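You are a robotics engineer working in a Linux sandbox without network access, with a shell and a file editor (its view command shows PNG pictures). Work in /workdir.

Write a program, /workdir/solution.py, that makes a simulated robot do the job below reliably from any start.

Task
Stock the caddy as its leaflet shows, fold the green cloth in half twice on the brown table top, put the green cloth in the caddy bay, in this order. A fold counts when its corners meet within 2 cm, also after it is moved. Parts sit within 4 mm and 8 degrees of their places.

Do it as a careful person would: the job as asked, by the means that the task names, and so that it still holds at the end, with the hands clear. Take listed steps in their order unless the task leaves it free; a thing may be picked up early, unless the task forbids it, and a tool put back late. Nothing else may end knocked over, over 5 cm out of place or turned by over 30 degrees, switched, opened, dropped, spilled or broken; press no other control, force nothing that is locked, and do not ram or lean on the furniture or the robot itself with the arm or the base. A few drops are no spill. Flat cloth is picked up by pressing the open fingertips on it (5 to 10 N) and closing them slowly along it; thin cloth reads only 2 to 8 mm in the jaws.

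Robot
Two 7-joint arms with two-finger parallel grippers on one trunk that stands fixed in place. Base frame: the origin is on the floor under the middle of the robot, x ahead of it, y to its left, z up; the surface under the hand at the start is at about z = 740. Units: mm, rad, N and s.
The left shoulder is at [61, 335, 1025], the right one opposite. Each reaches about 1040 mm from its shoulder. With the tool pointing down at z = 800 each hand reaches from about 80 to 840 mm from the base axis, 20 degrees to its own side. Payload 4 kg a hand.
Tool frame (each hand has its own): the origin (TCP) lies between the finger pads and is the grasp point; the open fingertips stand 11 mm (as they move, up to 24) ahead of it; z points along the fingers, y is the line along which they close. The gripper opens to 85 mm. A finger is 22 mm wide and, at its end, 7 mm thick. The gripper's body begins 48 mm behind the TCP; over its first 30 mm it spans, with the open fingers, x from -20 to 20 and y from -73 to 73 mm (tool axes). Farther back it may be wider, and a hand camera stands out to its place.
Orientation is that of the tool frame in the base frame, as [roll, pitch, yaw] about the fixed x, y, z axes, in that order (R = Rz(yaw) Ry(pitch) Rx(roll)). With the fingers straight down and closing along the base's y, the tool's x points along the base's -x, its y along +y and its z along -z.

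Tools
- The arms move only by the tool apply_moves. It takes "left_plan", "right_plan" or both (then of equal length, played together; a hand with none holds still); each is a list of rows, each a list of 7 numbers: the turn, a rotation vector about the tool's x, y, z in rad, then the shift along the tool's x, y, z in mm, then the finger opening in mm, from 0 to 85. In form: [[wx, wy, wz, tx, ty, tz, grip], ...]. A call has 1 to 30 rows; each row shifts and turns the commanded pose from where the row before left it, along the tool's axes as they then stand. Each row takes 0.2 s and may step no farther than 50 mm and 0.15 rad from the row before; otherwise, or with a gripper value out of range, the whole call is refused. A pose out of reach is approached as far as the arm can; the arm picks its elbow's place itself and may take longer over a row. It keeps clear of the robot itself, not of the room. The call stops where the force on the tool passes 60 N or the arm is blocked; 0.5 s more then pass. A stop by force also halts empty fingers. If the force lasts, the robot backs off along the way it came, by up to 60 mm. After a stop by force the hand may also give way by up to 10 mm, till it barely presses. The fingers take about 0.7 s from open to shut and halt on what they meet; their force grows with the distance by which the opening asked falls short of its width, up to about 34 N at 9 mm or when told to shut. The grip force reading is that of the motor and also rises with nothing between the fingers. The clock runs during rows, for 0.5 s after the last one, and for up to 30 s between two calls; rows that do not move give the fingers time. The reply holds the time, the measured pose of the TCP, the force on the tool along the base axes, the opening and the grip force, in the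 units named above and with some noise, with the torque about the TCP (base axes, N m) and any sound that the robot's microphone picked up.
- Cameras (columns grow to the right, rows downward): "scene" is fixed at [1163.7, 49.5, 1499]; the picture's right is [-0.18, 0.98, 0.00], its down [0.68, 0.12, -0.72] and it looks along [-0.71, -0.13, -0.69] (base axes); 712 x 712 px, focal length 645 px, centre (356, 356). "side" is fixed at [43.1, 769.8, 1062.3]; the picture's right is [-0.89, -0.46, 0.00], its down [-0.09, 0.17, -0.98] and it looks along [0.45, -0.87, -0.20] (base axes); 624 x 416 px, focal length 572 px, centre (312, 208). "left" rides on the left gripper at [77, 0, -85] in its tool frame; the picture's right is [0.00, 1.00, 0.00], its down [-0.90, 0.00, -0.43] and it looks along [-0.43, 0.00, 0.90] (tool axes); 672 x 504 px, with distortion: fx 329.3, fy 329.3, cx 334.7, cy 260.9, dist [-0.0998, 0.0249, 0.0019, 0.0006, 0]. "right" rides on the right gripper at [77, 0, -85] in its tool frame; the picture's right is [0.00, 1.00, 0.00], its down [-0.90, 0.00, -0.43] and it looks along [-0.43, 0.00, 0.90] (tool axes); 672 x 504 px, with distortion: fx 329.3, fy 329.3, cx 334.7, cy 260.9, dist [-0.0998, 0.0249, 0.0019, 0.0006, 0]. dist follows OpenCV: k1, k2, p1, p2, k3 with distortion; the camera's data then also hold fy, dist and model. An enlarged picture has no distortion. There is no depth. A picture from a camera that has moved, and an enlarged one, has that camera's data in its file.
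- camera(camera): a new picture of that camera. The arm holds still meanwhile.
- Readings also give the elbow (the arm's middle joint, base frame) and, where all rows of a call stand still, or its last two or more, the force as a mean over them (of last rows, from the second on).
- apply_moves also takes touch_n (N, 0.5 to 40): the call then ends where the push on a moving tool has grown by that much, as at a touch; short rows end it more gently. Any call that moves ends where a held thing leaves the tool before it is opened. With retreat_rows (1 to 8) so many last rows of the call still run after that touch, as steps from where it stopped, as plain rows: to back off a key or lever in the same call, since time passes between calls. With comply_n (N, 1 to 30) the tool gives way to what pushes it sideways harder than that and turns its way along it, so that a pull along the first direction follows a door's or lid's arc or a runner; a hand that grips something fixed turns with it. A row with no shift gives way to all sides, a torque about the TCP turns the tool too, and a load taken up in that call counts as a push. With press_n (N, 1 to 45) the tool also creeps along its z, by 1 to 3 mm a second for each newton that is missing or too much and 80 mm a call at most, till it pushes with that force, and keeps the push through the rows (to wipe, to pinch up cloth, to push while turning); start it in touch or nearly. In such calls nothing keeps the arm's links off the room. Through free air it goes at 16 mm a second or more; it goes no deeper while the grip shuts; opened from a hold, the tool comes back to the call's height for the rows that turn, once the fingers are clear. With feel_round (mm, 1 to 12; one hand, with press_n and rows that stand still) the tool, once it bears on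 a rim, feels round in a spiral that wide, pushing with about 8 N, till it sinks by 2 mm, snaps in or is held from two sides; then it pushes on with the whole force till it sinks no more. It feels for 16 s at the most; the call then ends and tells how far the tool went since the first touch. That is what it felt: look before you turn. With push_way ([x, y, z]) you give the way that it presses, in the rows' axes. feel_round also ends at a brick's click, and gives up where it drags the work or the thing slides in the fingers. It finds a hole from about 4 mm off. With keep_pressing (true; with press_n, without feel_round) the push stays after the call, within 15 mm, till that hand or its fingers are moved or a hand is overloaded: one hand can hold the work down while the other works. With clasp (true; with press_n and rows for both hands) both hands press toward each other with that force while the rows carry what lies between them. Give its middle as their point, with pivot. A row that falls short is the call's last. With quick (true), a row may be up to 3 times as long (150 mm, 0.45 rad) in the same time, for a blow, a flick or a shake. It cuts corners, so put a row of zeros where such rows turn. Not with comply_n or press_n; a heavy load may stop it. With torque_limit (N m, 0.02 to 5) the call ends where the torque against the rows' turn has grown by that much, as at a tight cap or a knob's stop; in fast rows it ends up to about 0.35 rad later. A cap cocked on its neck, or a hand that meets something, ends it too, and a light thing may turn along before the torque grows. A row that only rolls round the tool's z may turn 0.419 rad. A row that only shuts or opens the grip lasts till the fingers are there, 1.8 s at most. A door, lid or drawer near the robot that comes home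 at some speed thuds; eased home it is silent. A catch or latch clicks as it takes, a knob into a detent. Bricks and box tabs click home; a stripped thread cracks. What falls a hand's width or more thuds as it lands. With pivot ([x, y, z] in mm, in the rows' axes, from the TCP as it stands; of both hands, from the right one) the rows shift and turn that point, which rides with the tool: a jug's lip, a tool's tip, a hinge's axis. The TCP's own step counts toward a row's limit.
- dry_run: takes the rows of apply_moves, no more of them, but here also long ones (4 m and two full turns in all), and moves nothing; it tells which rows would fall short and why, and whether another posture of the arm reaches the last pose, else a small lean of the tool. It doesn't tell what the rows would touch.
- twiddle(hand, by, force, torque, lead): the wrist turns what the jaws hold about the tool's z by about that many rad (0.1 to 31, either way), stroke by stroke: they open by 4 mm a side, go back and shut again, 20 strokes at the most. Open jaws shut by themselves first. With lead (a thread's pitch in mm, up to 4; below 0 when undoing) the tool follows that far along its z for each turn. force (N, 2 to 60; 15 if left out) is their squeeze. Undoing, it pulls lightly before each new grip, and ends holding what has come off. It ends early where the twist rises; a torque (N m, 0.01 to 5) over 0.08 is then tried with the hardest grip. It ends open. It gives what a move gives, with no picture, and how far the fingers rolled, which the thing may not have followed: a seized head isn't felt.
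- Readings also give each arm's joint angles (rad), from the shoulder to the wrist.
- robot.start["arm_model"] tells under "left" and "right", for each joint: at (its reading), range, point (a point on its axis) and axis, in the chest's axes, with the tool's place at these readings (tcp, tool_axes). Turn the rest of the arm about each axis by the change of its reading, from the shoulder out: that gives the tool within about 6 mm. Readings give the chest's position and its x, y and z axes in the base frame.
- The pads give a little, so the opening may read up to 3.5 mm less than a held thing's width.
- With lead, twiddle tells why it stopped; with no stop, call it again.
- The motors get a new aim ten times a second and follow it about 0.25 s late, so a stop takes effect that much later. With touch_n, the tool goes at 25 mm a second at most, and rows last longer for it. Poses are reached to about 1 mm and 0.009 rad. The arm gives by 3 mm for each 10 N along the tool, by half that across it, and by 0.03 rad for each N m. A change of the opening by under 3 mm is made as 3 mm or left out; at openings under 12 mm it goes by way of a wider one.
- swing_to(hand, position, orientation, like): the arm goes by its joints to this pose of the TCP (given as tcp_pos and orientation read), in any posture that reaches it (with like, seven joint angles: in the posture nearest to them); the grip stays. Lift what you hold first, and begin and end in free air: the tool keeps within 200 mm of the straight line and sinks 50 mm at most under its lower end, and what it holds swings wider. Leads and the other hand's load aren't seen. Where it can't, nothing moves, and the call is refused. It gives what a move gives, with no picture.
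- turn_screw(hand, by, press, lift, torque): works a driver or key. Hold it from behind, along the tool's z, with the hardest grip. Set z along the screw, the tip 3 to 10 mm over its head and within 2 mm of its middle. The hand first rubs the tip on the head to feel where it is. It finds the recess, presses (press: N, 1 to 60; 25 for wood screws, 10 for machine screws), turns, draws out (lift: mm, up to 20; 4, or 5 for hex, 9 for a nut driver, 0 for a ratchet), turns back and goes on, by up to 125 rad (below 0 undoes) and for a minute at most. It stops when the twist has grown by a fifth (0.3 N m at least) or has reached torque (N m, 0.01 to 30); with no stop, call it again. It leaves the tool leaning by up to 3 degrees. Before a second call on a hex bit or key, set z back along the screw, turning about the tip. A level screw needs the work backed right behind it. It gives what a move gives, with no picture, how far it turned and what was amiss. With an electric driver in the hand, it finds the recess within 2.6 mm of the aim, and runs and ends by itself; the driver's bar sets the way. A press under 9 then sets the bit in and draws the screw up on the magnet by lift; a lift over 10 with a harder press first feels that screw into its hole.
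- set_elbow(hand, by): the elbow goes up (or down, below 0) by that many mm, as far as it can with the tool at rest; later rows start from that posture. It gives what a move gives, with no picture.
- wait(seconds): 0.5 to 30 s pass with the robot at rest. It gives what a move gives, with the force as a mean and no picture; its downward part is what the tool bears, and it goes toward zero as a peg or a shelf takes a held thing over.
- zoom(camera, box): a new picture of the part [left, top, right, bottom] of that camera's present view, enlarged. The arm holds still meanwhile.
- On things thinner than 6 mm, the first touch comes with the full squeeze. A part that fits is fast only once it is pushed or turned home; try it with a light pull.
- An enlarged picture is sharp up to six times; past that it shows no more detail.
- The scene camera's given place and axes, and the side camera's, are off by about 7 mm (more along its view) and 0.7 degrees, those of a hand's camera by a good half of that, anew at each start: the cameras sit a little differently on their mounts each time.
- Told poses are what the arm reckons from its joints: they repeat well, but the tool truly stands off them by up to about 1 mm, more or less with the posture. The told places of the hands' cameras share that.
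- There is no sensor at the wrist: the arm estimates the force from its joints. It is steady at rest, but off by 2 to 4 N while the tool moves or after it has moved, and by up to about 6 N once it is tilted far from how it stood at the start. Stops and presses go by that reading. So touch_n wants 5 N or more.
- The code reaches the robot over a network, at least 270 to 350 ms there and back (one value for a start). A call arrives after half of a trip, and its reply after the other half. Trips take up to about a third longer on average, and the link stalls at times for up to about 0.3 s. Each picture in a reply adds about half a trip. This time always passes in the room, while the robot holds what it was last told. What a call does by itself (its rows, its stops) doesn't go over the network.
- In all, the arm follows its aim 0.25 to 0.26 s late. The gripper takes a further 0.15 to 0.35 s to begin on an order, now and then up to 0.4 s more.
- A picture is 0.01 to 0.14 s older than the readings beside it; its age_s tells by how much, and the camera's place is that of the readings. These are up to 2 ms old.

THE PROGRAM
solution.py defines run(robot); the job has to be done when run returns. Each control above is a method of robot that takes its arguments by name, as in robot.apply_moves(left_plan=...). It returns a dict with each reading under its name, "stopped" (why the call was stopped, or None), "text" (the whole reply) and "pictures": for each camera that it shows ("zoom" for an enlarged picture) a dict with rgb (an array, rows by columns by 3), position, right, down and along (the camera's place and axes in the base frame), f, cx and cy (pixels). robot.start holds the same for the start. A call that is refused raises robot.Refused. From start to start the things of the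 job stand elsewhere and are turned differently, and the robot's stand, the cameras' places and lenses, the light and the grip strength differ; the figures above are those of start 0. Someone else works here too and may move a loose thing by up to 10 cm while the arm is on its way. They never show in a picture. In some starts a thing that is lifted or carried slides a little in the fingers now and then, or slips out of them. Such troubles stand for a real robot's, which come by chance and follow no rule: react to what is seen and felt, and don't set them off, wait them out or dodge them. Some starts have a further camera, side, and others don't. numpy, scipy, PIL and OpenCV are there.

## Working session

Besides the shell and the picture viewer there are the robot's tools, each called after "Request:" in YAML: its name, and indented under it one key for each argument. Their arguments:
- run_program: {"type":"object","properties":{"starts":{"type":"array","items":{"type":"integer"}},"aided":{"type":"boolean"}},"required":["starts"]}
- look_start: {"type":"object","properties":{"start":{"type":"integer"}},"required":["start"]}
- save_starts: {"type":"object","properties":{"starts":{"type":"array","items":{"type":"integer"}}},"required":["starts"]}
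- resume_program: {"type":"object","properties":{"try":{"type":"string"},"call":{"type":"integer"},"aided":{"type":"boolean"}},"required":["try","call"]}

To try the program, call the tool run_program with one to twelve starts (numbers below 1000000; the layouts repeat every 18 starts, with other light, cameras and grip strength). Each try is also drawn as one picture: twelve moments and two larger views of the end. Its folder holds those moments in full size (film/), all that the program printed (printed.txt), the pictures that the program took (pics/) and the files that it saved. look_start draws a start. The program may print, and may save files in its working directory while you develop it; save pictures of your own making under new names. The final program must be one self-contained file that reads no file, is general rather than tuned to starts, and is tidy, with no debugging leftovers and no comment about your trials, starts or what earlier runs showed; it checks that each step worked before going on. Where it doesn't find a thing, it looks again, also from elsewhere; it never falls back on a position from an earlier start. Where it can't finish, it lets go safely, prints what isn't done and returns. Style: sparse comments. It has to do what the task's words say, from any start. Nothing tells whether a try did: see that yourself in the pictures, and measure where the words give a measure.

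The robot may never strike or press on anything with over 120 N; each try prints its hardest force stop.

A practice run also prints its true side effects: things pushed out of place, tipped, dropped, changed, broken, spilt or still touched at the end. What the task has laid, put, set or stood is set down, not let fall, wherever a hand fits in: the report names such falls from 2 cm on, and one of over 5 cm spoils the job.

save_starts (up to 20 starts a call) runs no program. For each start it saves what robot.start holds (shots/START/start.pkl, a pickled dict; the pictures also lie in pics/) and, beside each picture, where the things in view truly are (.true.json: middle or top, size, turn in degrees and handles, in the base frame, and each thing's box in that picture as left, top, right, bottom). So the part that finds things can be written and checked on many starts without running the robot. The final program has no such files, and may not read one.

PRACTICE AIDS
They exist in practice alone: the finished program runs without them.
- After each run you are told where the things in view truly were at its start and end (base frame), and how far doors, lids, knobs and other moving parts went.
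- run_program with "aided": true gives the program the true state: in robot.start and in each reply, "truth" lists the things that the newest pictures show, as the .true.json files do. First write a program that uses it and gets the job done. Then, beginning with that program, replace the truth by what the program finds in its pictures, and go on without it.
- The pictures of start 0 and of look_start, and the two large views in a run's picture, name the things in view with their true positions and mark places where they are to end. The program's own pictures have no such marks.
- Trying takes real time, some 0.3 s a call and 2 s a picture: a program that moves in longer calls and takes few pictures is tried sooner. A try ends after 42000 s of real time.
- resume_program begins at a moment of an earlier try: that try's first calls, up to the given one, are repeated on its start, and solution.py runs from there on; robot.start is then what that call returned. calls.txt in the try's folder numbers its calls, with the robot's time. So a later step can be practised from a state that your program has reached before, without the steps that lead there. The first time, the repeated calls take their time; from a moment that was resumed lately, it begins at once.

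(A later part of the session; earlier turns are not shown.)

```bash
cd /workdir; ls; wc -l src/*.py dev/*.py; cat dev/build.sh; cat src/a_head.py src/b_view.py
```

```text
__pycache__
dev
pics
runs
shots
solution.py
src
start0
    60 src/a_head.py
   132 src/b_view.py
   102 src/c_caddy.py
   154 src/d_parts.py
   129 src/d_sheet.py
   191 src/e_arm.py
   374 src/f_stock.py
   241 src/g_fold.py
    10 dev/ab.py
    23 dev/data.py
    22 dev/e1.py
    42 dev/e2.py
    13 dev/e3.py
    68 dev/e4.py
    85 dev/e5.py
    68 dev/e6.py
    42 dev/e7.py
   197 dev/g_fold_017.py
   193 dev/g_fold_020.py
   242 dev/g_fold_021.py
    11 dev/geo.py
    19 dev/kin.py
    15 dev/lg.py
   139 dev/lib0.py
    66 dev/libx.py
    16 dev/mont.py
    13 dev/pm.py
    17 dev/pm2.py
    31 dev/shim.py
    46 dev/t1.py
    19 dev/t10.py
    16 dev/t11.py
    20 dev/t12.py
    17 dev/t13.py
    12 dev/t14.py
    14 dev/t15.py
    15 dev/t16.py
    34 dev/t17.py
    12 dev/t18.py
     7 dev/t19.py
    17 dev/t2.py
    17 dev/t20.py
    22 dev/t21.py
    29 dev/t22.py
     8 dev/t23.py
     9 dev/t24.py
    12 dev/t25.py
    14 dev/t26.py
     7 dev/t27.py
    13 dev/t28.py
    57 dev/t29.py
    19 dev/t3.py
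    11 dev/t30.py
    12 dev/t31.py
    20 dev/t32.py
    10 dev/t33.py
    15 dev/t34.py
    11 dev/t35.py
    11 dev/t36.py
    22 dev/t4.py
    47 dev/t5.py
     7 dev/t6.py
    37 dev/t7.py
    12 dev/t8.py
    13 dev/t9.py
    12 dev/tab.py
    92 dev/x1.py
    62 dev/x2.py
    49 dev/x3.py
    61 dev/x4.py
    46 dev/x5.py
    15 dev/x6.py
    24 dev/x7.py
    24 dev/x8.py
  3764 total
#!/bin/bash
# build.sh exp.py : dev build
cd /workdir; cat src/[a-y]_*.py dev/shim.py "$@" > solution.py; python3 -m pyflakes solution.py 2>/dev/null | head; python3 -c "compile(open('solution.py').read(),'s','exec')"
"""Stocks the caddy, folds the green cloth twice and lays it in the caddy's bay."""
from itertools import product

import cv2
import numpy as np
from scipy.ndimage import maximum_filter1d
from scipy.optimize import least_squares
from scipy.spatial.transform import Rotation

X, Y, Z = np.eye(3)
TABLE = 740.0
HANDS = ('left', 'right')


class Failed(Exception):
    """The job cannot go on."""


class Mishap(Failed):
    """A step went wrong, and may be tried again."""


def at(p, z):
    return np.array([p[0], p[1], z], float)


def unit(v):
    return v / np.linalg.norm(v)


def dist(p, q):
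    return float(np.hypot(p[0] - q[0], p[1] - q[1]))


def heading(angle):
    return np.array([np.cos(angle), np.sin(angle), 0.0])


def angle_of(v):
    return float(np.arctan2(v[1], v[0]))


def wrap(angle, period=2 * np.pi):
    return (angle + period / 2) % period - period / 2


def rotation(vector):
    return cv2.Rodrigues(np.array(vector, float))[0]


def ring(n):
    a = np.arange(n) * 2 * np.pi / n
    return np.c_[np.cos(a), np.sin(a), 0 * a]


def tip_reach(grip):
    """How far the fingertips stand ahead of the TCP at this opening."""
    return float(np.interp(grip, [0, 15, 30, 40, 50, 55, 71, 85], [24, 23.9, 23.3, 22.1, 20.6, 19.8, 15.8, 11]))


# ---------------------------------------------------------------- pictures

# Colours, told by log(red / green), log(blue / green) and the log of the brightness against the picture's median.
TONES = {
    'red': lambda a, b, light: (a + b > 0.24) & (a > 0.4),
    'yellow': lambda a, b, light: (2 * a + b < -0.08) & (a > -0.08) & (b < -0.22),
    'grey': lambda a, b, light: (b - a > -0.3) & (b - a < 0.2) & (b > -0.2) & (a > -0.13) & (light < 0.05),
    'blue': lambda a, b, light: (b - a > 0.27) & (b > 0.08),
    'green': lambda a, b, light: (a < -0.04) & (a + b < -0.17),
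}
CONTRASTS = {'red': (1, -1.75, 0.75), 'yellow': (-0.6, 1.5, -1), 'grey': (-1, 0, 1), 'blue': (-1, 0, 1)}
MOUNT_SPREAD = np.array([3, 3, 7, 0.005, 0.005, 0.005])


class View:
    """A picture with its camera. `mount` is the camera's shift and turn from its told place."""

    def __init__(self, picture, mount=None, grip=None):
        self.rgb = picture['rgb'].astype(np.float32)
        self.told = np.array(picture['position'], float)
        self.axes = np.array([picture['right'], picture['down'], picture['along']], float).T
        self.focal = np.array([picture['f'], picture.get('fy', picture['f'])], float)
        self.centre = np.array([picture['cx'], picture['cy']], float)
        self.lens = np.array(picture.get('dist', np.zeros(5)), float)
        self.mount = np.zeros(6) if mount is None else mount
        self.clear = np.pad(np.ones(np.subtract(self.rgb.shape[:2], 4), bool), 2)
        if grip is not None:
            self.clear &= ~self.fingers(grip)
        r, g, b = np.log(cv2.GaussianBlur(self.rgb, (0, 0), 0.8) + 4).transpose(2, 0, 1)
        self.hues, self.shades, self.tones = (r - g, b - g, g - np.median(g)), 40 * np.log(self.rgb + 10), {}

    def pose(self, mount=None):
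        mount = self.mount if mount is None else mount
        return self.told + self.axes @ mount[:3], self.axes @ rotation(mount[3:])

    @property
    def eye(self):
        return self.pose()[0]

    def local(self, points):
        eye, axes = self.pose()
        return (np.asarray(points, float) - eye) @ axes

    def project(self, points):
        d = self.local(points)
        depth = np.maximum(d[..., 2], 1.0)
        x, y = d[..., 0] / depth, d[..., 1] / depth
        k1, k2, p1, p2, k3 = self.lens
        r = np.minimum(x * x + y * y, 3.0)
        x, y = x * k + 2 * p1 * x * y + p2 * (r + 2 * x * x), y * k + p1 * (r + 2 * y * y) + 2 * p2 * x * y
        return np.stack([x, y], -1) * self.focal + self.centre

    def ray(self, pixel):
        """The point one unit ahead of the camera, in its frame, that this pixel shows."""
        matrix = np.array([[self.focal[0], 0, self.centre[0]], [0, self.focal[1], self.centre[1]], [0, 0, 1]])
        return np.append(cv2.undistortPoints(np.array([[pixel]], float), matrix, self.lens), 1.0)

    def sample(self, points, image=None):
        """The picture's values at a two-dimensional array of points."""
        uv = np.clip(self.project(points) - 0.5, -9, 9999).astype(np.float32)
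        return cv2.remap(self.rgb if image is None else image, uv, None, cv2.INTER_LINEAR,
                         borderMode=cv2.BORDER_REPLICATE)

    def fingers(self, grip):
        """Mask of the pixels in which a hand camera sees the fingers, with some margin."""
        v, u = np.indices(self.rgb.shape[:2])
        right, down = (u - self.centre[0]) / self.focal[0], (v - self.centre[1]) / self.focal[1]
        right, down = (1 - self.lens[0] * (right ** 2 + down ** 2)) * np.array([right, down])
        inward, mask = np.maximum(0.902 * down + 0.431, 1e-6), False
        for gap in (64, 77, 90):
            y, z = abs(right) * gap / inward, (0.902 - 0.431 * down) * gap / inward - 85
            outer = grip / 2 + np.interp(z, [-45, -38, -10, 10], [70, 44, 30, 19])
            mask = mask | (z < tip_reach(grip) + 3) & (y > grip / 2 - 4) & (y < outer)
        return mask

    def shows(self, points):
        """Which points lie in the picture and not behind the hand's own fingers."""
        uv = np.clip(np.nan_to_num(self.project(points)), 0, np.subtract(self.clear.shape[::-1], 1)).astype(int)
        return self.clear[uv[..., 1], uv[..., 0]]

    def hull(self, points):
        return cv2.convexHull(self.project(points).astype(np.float32))

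    def hidden(self, points, covers):
        """Which points fall within the picture of one of these convex bodies, each given by points."""
        hulls = [self.hull(cover) for cover in covers]
        return np.array([any(cv2.pointPolygonTest(hull, tuple(pixel), False) > 0 for hull in hulls)
                         for pixel in self.project(points)])

    def lift(self, local, z, mount=None):
        """Where the rays through points in the camera's frame meet the height z."""
        eye, axes = self.pose(mount)
        rays = local @ axes.T
        return eye + rays * ((z - eye[2]) / rays[..., 2])[..., None]

    def tone(self, name):
        """Mask of the pixels that have the named colour."""
        if name not in self.tones:
            self.tones[name] = TONES[name](*self.hues).astype(np.float32)
        return self.tones[name]

    def contrast(self, name):
        """A grey picture in which the named colour is bright against what surrounds it."""
        return self.rgb @ np.array(CONTRASTS[name], np.float32)

    def edges(self, points, normals, image, reach, least):
        """Finds along each normal where a grey `image` falls, or a colour one changes, most steeply.

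        Gives the hits and which of them are sound."""
        def fall(a, b):
            return a - b if image.ndim == 2 else np.linalg.norm(a - b, axis=-1)

        steps = np.linspace(-reach, reach, 41)
        line = points[:, None] + steps[:, None] * normals[:, None]
        values = cv2.GaussianBlur(self.sample(line, image), (9, 1), 1.6)
        slope = fall(values[:, :-2], values[:, 2:])
        best = np.clip(np.argmax(slope, 1), 1, 37)
        rows = np.arange(len(points))
        before, peak, after = (slope[rows, best + k] for k in (-1, 0, 1))
        nudge = np.clip((after - before) / (2 * np.maximum(2 * peak - before - after, 1e-6)), -1, 1)
        hits = points + ((best + nudge - 19) * reach / 20)[:, None] * normals
        drop = fall(values[rows, np.maximum(best - 7, 0)], values[rows, np.minimum(best + 9, 40)])
        return hits, (drop > least) & (best > 1) & (best < 37) & self.shows(hits)


def grid(low, high, pitch, z):
    """Points of a level grid, indexed [x, y]."""
    x, y = np.meshgrid(np.arange(low[0], high[0], pitch), np.arange(low[1], high[1], pitch), indexing='ij')
    return np.stack([x, y, np.full(x.shape, float(z))], -1)
```

```bash
cd /workdir; cat src/e_arm.py src/g_fold.py
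```

```text
# ---------------------------------------------------------------- the arms

DOWN = np.diag([-1.0, 1.0, -1.0])
LEVEL = np.zeros(3)
CRUISE = 895.0


def attitude(yaw, lean=LEVEL):
    """Tool axes: fingers down, turned by yaw, then tipped so that the hand's body leans along `lean` (rad)."""
    return rotation(np.cross(Z, lean)) @ rotation(yaw * Z) @ DOWN


def yaw_and_lean(axes):
    flat = at(-axes[:, 2], 0)
    lean = flat / max(np.linalg.norm(flat), 1e-9) * np.arctan2(np.linalg.norm(flat), -axes[2, 2])
    return angle_of((rotation(-np.cross(Z, lean)) @ axes @ DOWN)[:, 0]), lean


class Arm:
    """One arm. A pose is [x, y, z, yaw, lean (3), grip]; waypoints are dicts that change some of it."""
    WRIST, REACH = 310.0, 716.0

    def __init__(self, rig, name):
        self.rig, self.name = rig, name
        self.model = rig.robot.start['arm_model'][name]
        self.chest = np.array(rig.reading['chest position'], float)
        self.shoulder = self.joints(self.model['at'])[2][1] + self.chest
        self.home = np.array([380, np.sign(self.shoulder[1]) * 480, 1020])
        self.mount, self.grip = np.zeros(6), 85.0

    def read(self, key):
        return np.array(self.rig.reading[f'{self.name}_{key}'], float)

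    @property
    def position(self):
        return self.read('tcp_pos')

    @property
    def axes(self):
        return Rotation.from_euler('xyz', self.read('orientation')).as_matrix()

    @property
    def width(self):
        return float(self.read('grip_width'))

    def to_wrist(self, position, lean=LEVEL):
        return position - self.WRIST * attitude(0, lean)[:, 2] - self.shoulder

    def roll(self, position, yaw, lean=LEVEL):
        """The yaw counted from the arm's own plane. The last joint cannot pass 0."""
        return (yaw - angle_of(self.to_wrist(position, lean))) % (2 * np.pi)

    def reaches(self, position, yaw, lean=LEVEL):
        return (np.linalg.norm(self.to_wrist(position, lean)) < self.REACH
                and 0.5 < self.roll(position, yaw, lean) < 2 * np.pi - 0.5)

    def pulled_in(self, position, lean=LEVEL):
        """The nearest place at this height that is well within reach."""
        wrist = self.to_wrist(position, lean)
        room = np.sqrt((self.REACH - 10) ** 2 - wrist[2] ** 2)
        return position - unit(at(wrist, 0)) * max(0, np.hypot(*wrist[:2]) - room)

    def pose(self):
        yaw, lean = yaw_and_lean(self.axes)
        return self.changed(np.r_[self.position, yaw, lean, self.grip], dict(yaw=yaw))

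    def changed(self, pose, waypoint):
        """A `yaw` is reached the way round that the last joint allows, `axes` the shortest way."""
        yaw, lean, grip = waypoint.get('yaw', pose[3]), waypoint.get('lean', pose[4:7]), waypoint.get('grip', pose[7])
        if 'axes' in waypoint:
            yaw, lean = yaw_and_lean(waypoint['axes'])
        position = np.array(waypoint.get('to', pose[:3]), float) + waypoint.get('by', 0)
        if 'tip' in waypoint:
            position = waypoint['tip'] - attitude(yaw, lean)[:, 2] * tip_reach(grip)
        position[2] = waypoint.get('z', position[2])
        if 'yaw' in waypoint:
            return np.r_[position, angle_of(self.to_wrist(position, lean)) + self.roll(position, yaw, lean), lean, grip]
        return np.r_[position, pose[3] + wrap(yaw - pose[3]), lean, grip]

    def go(self, *waypoints, **options):
        return self.rig.go({self: waypoints}, **options)

    def joints(self, angles):
        """Tool place and axes, and the joints' points and axes, from the chest."""
        turn, shift, points, axes = np.eye(3), np.zeros(3), [], []
        for point, axis, change in zip(self.model['point'], self.model['axis'], np.subtract(angles, self.model['at'])):
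            point, axis = np.array(point), unit(np.array(axis))
            points.append(turn @ point + shift)
            axes.append(turn @ axis)
            step = rotation(axis * change)
            shift, turn = turn @ (point - step @ point) + shift, turn @ step
        return (turn @ self.model['tcp'] + shift, turn @ np.array(self.model['tool_axes']).T,
                np.array(points), np.array(axes))

    def swing(self, position):
        """Goes there with the elbow straight up, the posture that `roll` and `reaches` reckon with."""
        goal = attitude(np.pi + np.sign(self.read('joint angles')[6]) * np.pi / 2)
        angles = np.array([np.sign(self.model['axis'][0][2]) * angle_of(self.to_wrist(position)), 0.7, 0, 1.4, 0, 1, 0])
        for _ in range(80):
            tcp, tool, points, axes = self.joints(angles)
            miss = np.r_[(position - self.chest - tcp) / 300, Rotation.from_matrix(goal @ tool.T).as_rotvec()]
            jacobian = np.r_[np.cross(axes, tcp - points).T / 300, axes.T] * [1, 1, 0, 1, 1, 1, 1]
            step = jacobian.T @ np.linalg.solve(jacobian @ jacobian.T + 1e-3 * np.eye(6), miss)
            angles += step / max(1, abs(step).max() / 0.4)
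        self.rig.call('swing_to', hand=self.name, position=position.tolist(), like=wrap(angles).tolist(),
                      orientation=Rotation.from_matrix(goal).as_euler('xyz').tolist())

    def look(self):
        picture = self.rig.robot.camera(camera=self.name)['pictures'][self.name]
        keep(self, picture)  #dev
        return View(picture, self.mount, self.width)

    def vantage(self, target, yaw, height):
        """Where the TCP goes for the camera to see the target from that high, clear of the fingers."""
        return self.pulled_in(at(target, TABLE + height - 85) + heading(yaw) * (77 - 0.2 * height))

    def fly(self, position, yaw, lean=LEVEL, **more):
        """Goes there over everything that stands on the table."""
        here, height = self.pose(), max(position[2], CRUISE)
        self.go(dict(to=self.pulled_in(at(here, max(here[2], CRUISE)), here[4:7])),
                dict(to=self.pulled_in(at(position, height), lean), yaw=yaw, lean=lean, **more), dict(to=position))

    def look_at(self, target, yaw, height):
        position = self.vantage(target, yaw, height)
        roll = self.roll(position, yaw)
        self.fly(position, yaw + np.clip(roll, 0.55, 2 * np.pi - 0.55) - roll)
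        return self.look()

    def park(self):
        self.fly(self.home, np.pi, grip=85)


class Rig:
    def __init__(self, robot):
        self.robot, self.reading = robot, robot.start
        self.left, self.right = Arm(self, 'left'), Arm(self, 'right')

    def start_views(self):
        mounts = {arm.name: arm.mount for arm in (self.left, self.right)}
        return [View(picture, mounts.get(name), 85 if name in mounts else None)
                for name, picture in self.robot.start['pictures'].items()]

    def fixed_views(self):
        """New pictures of the cameras that stand in the room."""
        return [View(self.robot.camera(camera=name)['pictures'][name])
                for name in self.robot.start['pictures'] if name not in HANDS]

    def call(self, control, **arguments):
        try:
            self.reading = getattr(self.robot, control)(**arguments)
        except self.robot.Refused as refusal:
            raise Failed(f'{control} was refused: {refusal}') from None
        if self.reading['stopped']: note('STOP', self.reading['stopped'])  #dev
        return self.reading['stopped']

    def play(self, plans, **options):
        for arm, rows in plans.items():
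            arm.grip = rows[-1][6]
        return self.call('apply_moves', **{f'{arm.name}_plan': np.array(rows, float).tolist()
                                           for arm, rows in plans.items()}, **options)

    def go(self, paths, step=45, turn=0.14, rest=0, **options):
        """Moves the arms together through their waypoints. With touch_n, tells whether a touch ended it."""
        poses = {arm: [arm.pose()] for arm in paths}
        for waypoints in zip(*paths.values()):
            legs = {arm: (poses[arm][-1], arm.changed(poses[arm][-1], w)) for arm, w in zip(paths, waypoints)}
            count = int(max(max(np.linalg.norm((b - a)[:3]) / step, np.linalg.norm((b - a)[3:7]) / turn)
                            for a, b in legs.values())) + 1
            for arm, (a, b) in legs.items():
                poses[arm] += [np.r_[p[:7], b[7]] for p in np.linspace(a, b, count + 1)[1:]]
        rows = {}
        for arm, path in poses.items():
            path += path[-1:] * rest
            frames = [attitude(p[3], p[4:7]) for p in path]
            rows[arm] = [[*Rotation.from_matrix(f.T @ g).as_rotvec(), *f.T @ (q - p)[:3], q[7]]
                         for p, q, f, g in zip(path, path[1:], frames, frames[1:])]
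        for first in range(0, len(path) - 1, 30):
            stopped = self.play({arm: rows[arm][first:first + 30] for arm in rows}, **options)
            if stopped and 'touch_n' in options:
                return True
            if stopped:
                raise Mishap(f'a move was stopped: {stopped}')
            for arm, path in poses.items():
                goal = path[min(first + 30, len(path) - 1)]
                turned = Rotation.from_matrix(arm.axes.T @ attitude(goal[3], goal[4:7])).magnitude()
                if np.linalg.norm(arm.position - goal[:3]) > 15 or turned > 0.1:
                    note('SHORT', goal, self.reading['text'])  #dev
                    raise Mishap(f'the {arm.name} hand fell short of a pose')
        return False


# ---------------------------------------------------------------- folding

class Folding:
    """Folds the cloth with its free edges toward the table's front edge, and stows it.

    `away` and `left` are the table's axes; `origin` lies on the front edge, in line with the caddy's left side."""

    def __init__(self, rig, caddy):
        self.rig, self.caddy = rig, caddy
        self.origin, self.away, self.left, self.turn = None, X, Y, 0.0

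    def point(self, away, left, z):
        return at(self.origin + away * self.away + left * self.left, z)

    def own(self, points):
        return (points - self.origin) @ rotation(self.turn * Z)

    def pinch(self, arms, opening, force=7, still=None, drop=0):
        """Presses the open fingertips on the cloth and closes them along it.

        The finger toward `still` stays put; the other, already lower by `drop`, keeps that much lower."""
        self.rig.play({arm: [[0] * 6 + [opening]] * 3 for arm in arms}, press_n=force)
        widths = [*np.linspace(opening, 12, int((opening - 12) / 6) + 2), 0]
        plans = {}
        for arm in arms:
            side = 0 if still is None else np.sign(arm.axes[:, 1] @ still)
            plans[arm] = []
            for a, b in zip(widths, widths[1:]):
                turn = side * drop * (1 / (max(a, 12) + 7) - 1 / (max(b, 12) + 7)) * X
                shift = [0, side * a / 2, tip_reach(a) - 0.01] - rotation(turn) @ [0, side * b / 2, tip_reach(b)]
                plans[arm].append([*turn, *shift, b])
            plans[arm] += [[0] * 7] * 3
        self.rig.play(plans, press_n=force)
        for a in arms: note('pinch', a.name, a.position, 'F', a.read('contact_force'), 'w', a.width, a.read('finger_force'))  #dev
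        self.rig.play({arm: [[0, 0, 0, 0, 0, -force, 0]] for arm in arms})
        for a in arms: note('  eased', a.position, a.read('contact_force'))  #dev

    def note_edge(self, point, normal):
        self.away, self.left, self.turn = normal, np.cross(Z, normal), angle_of(normal)
        corners = [self.caddy.point(*np.multiply(Caddy.HALF, s), 0) for s in product((-1, 1), repeat=2)]
        self.origin = at(point, 0) + self.left * max((corner - point) @ self.left for corner in corners)

    def survey(self, place):
        """Pictures of the flat cloth from three sides set the left camera's mount. Gives a Sheet and the corners."""
        arm = self.rig.left
        for _ in range(4):
            view = arm.look_at(place, np.pi, 470)
            seen = spot_cloth([view])
            seen = spot_cloth(self.rig.fixed_views()) if seen is None else seen
            if seen is None or dist(seen, place) > 45:
                place = place + 120 * Y if seen is None else seen
                continue
            sheet = Sheet(view, seen)
            views = [arm.look_at(sheet.centre, sheet.turn() + k * np.pi / 2, 470) for k in (1, 3)]
            corners = calibrate_on_cloth([sheet] + [Sheet(v, seen) for v in views], arm.mount)
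            note('cloth', corners is not None and (corners - true_corners(self.rig))[:, :2].ravel(), arm.mount * [1, 1, 1, 57, 57, 57])  #dev
            edge = front_edge([view, *views], seen)
            if corners is not None and edge:
                self.note_edge(*edge)
                return Sheet(view, seen), corners
        raise Failed('the cloth was not found lying flat')

    def first_fold(self, sheet, corners, inside=0, slant=0.17):
        """Both hands pinch the middle line, lift it till the halves hang together and lay them away from the robot."""
        rig, left, right = self.rig, self.rig.left, self.rig.right
        across, sides = unit(corners[2:].mean(0) - corners[:2].mean(0)), {left: 1, right: -1}
        grips = {arm: sheet.edge(corners.mean(0), s * across) - 32 * s * across for arm, s in sides.items()}
        crease, half, turn = self.point(137 + inside, 250 - 137 * slant, 0), dist(*grips.values()) / 2, self.turn - slant
        inward, along = heading(turn), heading(turn + np.pi / 2)
        out = next((out for out in np.arange(0, 0.6, 0.1) if right.reaches(at(grips[right], 800), -np.pi / 2, -out * across)
                    and right.reaches(at(crease - half * along, 800), -np.pi / 2, 0.25 * inward - out * along)), 0.6)
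        outs = {left: 0, right: -out}
        note('plan', out, crease)  #dev
        for arm in sides:
            lean = outs[arm] * across
            arm.fly(arm.pulled_in(at(grips[arm], 860) + 100 * lean, lean), angle_of(-across), lean, grip=45)
        if not all(sheet.unmoved(arm.look(), grips[arm]) for arm in sides):
            raise Mishap('the cloth is not where it was')
        rig.go({arm: [dict(tip=at(grips[arm], z + 11 * abs(outs[arm]))) for z in (770, 745)] for arm in sides})
        self.pinch(sides, 45)
        rig.go({arm: [dict(by=28 * Z)] for arm in sides}, step=25)

        def lay(short, z):
            return {arm: dict(tip=at(crease - short * inward + s * (half - 11 * abs(outs[arm])) * along, z),
                              yaw=turn - np.pi / 2, lean=outs[arm] * along + 0.25 * inward)
                    for arm, s in sides.items()}

        path = [lay(*p) for p in ((215, 900), (215, 890), (170, 868), (135, 852), (66, 793), (0, 744))]
        rig.go({arm: [poses[arm] for poses in path] for arm in sides}, step=20)
        rig.go({arm: [dict(grip=25)] for arm in sides})
        rig.go({arm: [dict(by=35 * Z + 12 * inward), dict(by=60 * Z - 25 * inward)] for arm in sides}, step=35)
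        gaps(rig, 'fold1')  #dev
        right.park()
        return crease - 61 * inward

    def measure(self, arm, place, height):
        """The folded cloth's outline and corners, from above."""
        for _ in range(3):
            sheet = Sheet(arm.look_at(place, self.turn + np.pi, height), place, TABLE + 4)
            corners = sheet.corners(self.turn)
            if np.isfinite(corners).all():
                return sheet, corners
            place, height = sheet.centre, height + 40
        raise Mishap('the cloth is partly hidden')

    def edgewise(self, turn, pitch, skew, roll=0):
        """Axes of a hand that points along `turn` and down by `pitch`, with one finger over the other."""
        return (rotation(turn * Z) @ rotation(pitch * Y) @ rotation(-roll * X) @ rotation(skew * Z)
                @ rotation(-np.pi / 2 * Y) @ attitude(-np.pi / 2))

    def clamp(self, side, turn, skew):
        """The right hand shuts on what stands out over the table's edge there. Gives the fingertips' place."""
        arm, axes = self.rig.right, self.edgewise(turn, 0.45, skew)
        tip = self.point(-1 - 11 * abs(axes[:, 0] @ self.away), side, 745.5)
        arm.fly(arm.pulled_in(at(tip - 30 * self.away, CRUISE)), turn - np.pi / 2, grip=70)
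        back = tip - 27 * self.away + 4 * Z
        arm.go(dict(tip=back + 55 * Z, axes=self.edgewise(turn, 0.85, skew)), dict(tip=back, axes=self.edgewise(turn, 0.58, skew)))
        arm.look()  #dev
        arm.go(dict(to=tip - tip_reach(0) * axes[:, 2], axes=axes), step=12)
        arm.go(dict(grip=30), dict(grip=18), dict(grip=0), rest=4)
        note('  jaws', arm.width, arm.read('finger_force'), arm.read('contact_force'), arm.position + 24 * arm.axes[:, 2] - tip, arm.read('joint angles'), self.own(true_corners(self.rig))[:, :2].ravel(), self.own(tip))  #dev
        gaps(self.rig, 'clamped'); arm.look()  #dev
        return tip

    def second_fold(self, place, helped=True, back=108, inset=41):
        """The right hand holds the strip's two right corners, the left its end, and they turn it over onto the left end."""
        rig, left, right = self.rig, self.rig.left, self.rig.right
        left.go(dict(grip=85))
        sheet, corners = self.measure(left, place, 320)
        note('strip', sheet.area, (corners - true_corners(self.rig)[[0, 0, 2, 2]])[:, :2].ravel())  #dev
        across, middle = unit(corners[3] - corners[0]), (corners[0] + corners[3]) / 2
        inward = np.cross(across, Z)
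        skew = -0.42 if corners[3][1] < 230 else -0.55
        held = sheet.edge(middle + back * inward, -across) + inset * across
        start, turn = held - (inset + 21) / 2 * across, angle_of(inward)
        left.fly(at(start + 40 * inward + 200 * across, 930), turn + np.pi, grip=inset + 21)
        tip = self.clamp(self.own(corners[0])[1] + 24, turn, skew)
        if helped:
            left.go(dict(to=at(start, 830)), dict(tip=at(start, 749), lean=-0.04 * across))
            self.pinch([left], inset + 21, 10, across)
            gaps(rig, 'pinched')  #dev
        arc = ((-0.9, 27, -0.05), (-0.55, 82, 0), (-0.15, 118, 0), (0.15, 118, 0.24), (0.6, 75, 0.48), (0.92, 27, 0.6),
               (1, 14, 0.6))
        reaches = {left: (middle - held) @ across, right: (middle - tip) @ across}
        paths = {left: [dict(tip=at(held + (1 + s) * reaches[left] * across, 743 + z), lean=tilt * across) for s, z, tilt in arc],
                 right: [dict(tip=at(tip + (1 + s) * reaches[right] * across, 745 + 1.12 * z),
                              axes=self.edgewise(turn, 0.45 + 0.2 * np.sin(roll), skew, roll))
                         for (s, z, _), roll in zip(arc, (0.25, 0.9, 1.5, 2.0, 2.6, 3.0, np.pi))]}
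        if not helped:
            del paths[left]
        rig.go({arm: path[:4] for arm, path in paths.items()}, step=20)
        gaps(rig, 'top'); peek(rig, at(middle + 70 * inward, 790), 220)  #dev
        rig.go({arm: path[4:] for arm, path in paths.items()}, step=20)
        gaps(rig, 'down')  #dev
        if helped:
            left.go(dict(grip=20))
            left.go(dict(by=35 * across + 15 * Z), dict(by=10 * across + 100 * Z), step=15)
            gaps(rig, 'leftoff')  #dev
        right.look()  #dev
        right.go(dict(grip=16, by=2 * Z), rest=2)
        right.go(dict(by=-38 * right.axes[:, 2]), step=10)
        gaps(rig, 'fold2'); right.look()  #dev
        up = self.point(-10, 70 - self.origin[1], 880)
        right.go(dict(by=60 * Z), *[dict(tip=up, axes=self.edgewise(turn, 1.35 - 0.17 * k, 0, 0.7 * k)) for k in (3, 2, 1, 0)])
        right.park()
        left.go(dict(grip=85))
        return corners[3] + 76 * inward - 91 * across

    def slide(self, place, how, overhang=29):
        """Brings the pile's free edges out over the table's edge."""
        arm = self.rig.left
        sheet, corners = self.measure(arm, place, 300)
        note('pile', sheet.area, self.own(corners)[:, :2].ravel())  #dev
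        turn = self.turn + wrap(sheet.turn() - self.turn, np.pi / 2)
        inward, along = heading(turn), heading(turn + np.pi / 2)
        way = self.own(corners[3] - 30 * along)[0] + overhang
        if way < 6:
            return sheet.centre
        pivot = sheet.edge(sheet.centre, -inward)
        turning, shift = rotation((self.turn - turn) * Z), -(self.own(pivot)[0] + overhang) * self.away
        if how == 0:
            start = np.mean([sheet.edge(sheet.centre + s * 46 * along, inward) for s in (-1, 1)], 0) + 11 * inward
        else:
            start = pivot + 46 * inward
        end = pivot + shift + turning @ (start - pivot)
        lead = 14 * inward * (how == 0)
        arm.fly(at(start + lead, 830), turn + np.pi, grip=85)
        arm.go(dict(tip=at(start + lead, 744 if how == 0 else 752)))
        force = (3, 4, 8)[how]
        self.rig.play({arm: [[0] * 6 + [85]] * 3}, press_n=force)
        z = arm.position[2]
        note('  slide', how, way, shift, 'z', z, arm.read('contact_force'))  #dev
        gaps(self.rig, 'pressed')  #dev
        arm.go(dict(to=at(start, z)), dict(to=at(end, z), yaw=self.turn + np.pi), step=6, turn=0.03, press_n=force)
        note('  slid', arm.position - at(end, z), arm.read('contact_force'))  #dev
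        self.rig.play({arm: [[0, 0, 0, 0, 0, -force, 85]]})
        arm.go(dict(by=lead + 3 * Z), dict(by=60 * Z), step=20)
        gaps(self.rig, 'pushed')  #dev
        return sheet.centre + shift

    def stow(self, place, inset=30, way=1, lay=0):
        """The right hand takes all four corners, lets the pile hang, turns it along the bay and lays it in."""
        rig, arm = self.rig, self.rig.right
        sheet = Sheet(arm.look_at(place - 40 * self.away, self.turn - np.pi / 2, 280), place, TABLE + 4)
        side = self.own(sheet.edge(self.point(15, self.own(sheet.centre)[1], TABLE + 4), self.left))[1] - inset
        aside, length = 81 - inset, 127
        note('  pile', sheet.area, self.own(sheet.centre), 'overhang', self.own(sheet.edge(self.point(50, side, 744), -self.away))[0])  #dev
        skew = np.arcsin(max(self.point(0, side, 0)[1] - 170, (self.caddy.bay[0] + aside - 650), 0) / 334)
        self.clamp(side, self.turn, skew)

        def hold(tip, tilt, turn=self.turn):
            return dict(tip=tip, axes=self.edgewise(turn, np.pi / 2 - tilt, skew))

        arm.go(*[hold(self.point(length * (1 - np.cos(a)) * 0.9, side, 746 + (length + 5) * np.sin(a)), min(1.65 - a, 1.1))
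                 for a in np.linspace(0.2, 1.5, 6)], step=20)
        along = wrap(self.caddy.pose[2], np.pi)
        across = way * heading(along + np.pi / 2)

        def over_bay(ahead, z, tilt, share=1):
            return hold(self.caddy.bay + share * aside * heading(along) + ahead * across + z * Z, way * tilt, along - np.pi / 2)

        top = 215
        start, entry = self.point(0.85 * length, side, 746 + top), over_bay(170 * way, top, 0.1, 0.3)['tip']
        start += 0.1 * (entry - start)
        arm.go(hold(start, 0.1), step=20, rest=3)
        gaps(rig, 'hung')  #dev
        arm.go(*[hold(start + s * (entry - start), 0.1, self.turn + s * (along - np.pi / 2 - self.turn)) for s in (0.33, 0.67, 1)],
               step=25, turn=0.1, rest=3)
        arm.go(over_bay((-55, -122)[lay], top, 0.1, 0.3), step=25, rest=3)
        gaps(rig, 'over'); peek(rig, self.caddy.bay + 100 * Z, 190)  #dev
        end = (length - 88, 14, 0.55)
        path = (((-55, 165, 0.1, 0.3), (-80, 150, 0.1, 0.3), (-70, 125, 0.2, 0.5), (-50, 108, 0.3, 0.7),
                 (-15, 85, 0.45, 0.9), (22, 53, 0.55), end),
                ((-122, 160, 0.1, 0.3), (-90, 125, 0.25, 0.5), (-50, 95, 0.45, 0.7), (0, 63, 0.55, 0.9), (45, 32, 0.55), end))[lay]
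        arm.go(*[over_bay(*p) for p in path[:-3]], step=15)
        peek(rig, self.caddy.bay + 100 * Z, 190)  #dev
        arm.go(*[over_bay(*p) for p in path[-3:]], step=15)
        gaps(rig, 'laid'); note('  force', arm.read('contact_force')); peek(rig, self.caddy.bay + 100 * Z, 190)  #dev
        arm.go(dict(grip=22), rest=2)
        arm.go(dict(by=-35 * arm.axes[:, 2]), dict(by=10 * across + 70 * Z), step=12)
        gaps(rig, 'bay'); note('  own', ((true_corners(rig) - self.caddy.bay) @ rotation(along * Z)).ravel())  #dev
```

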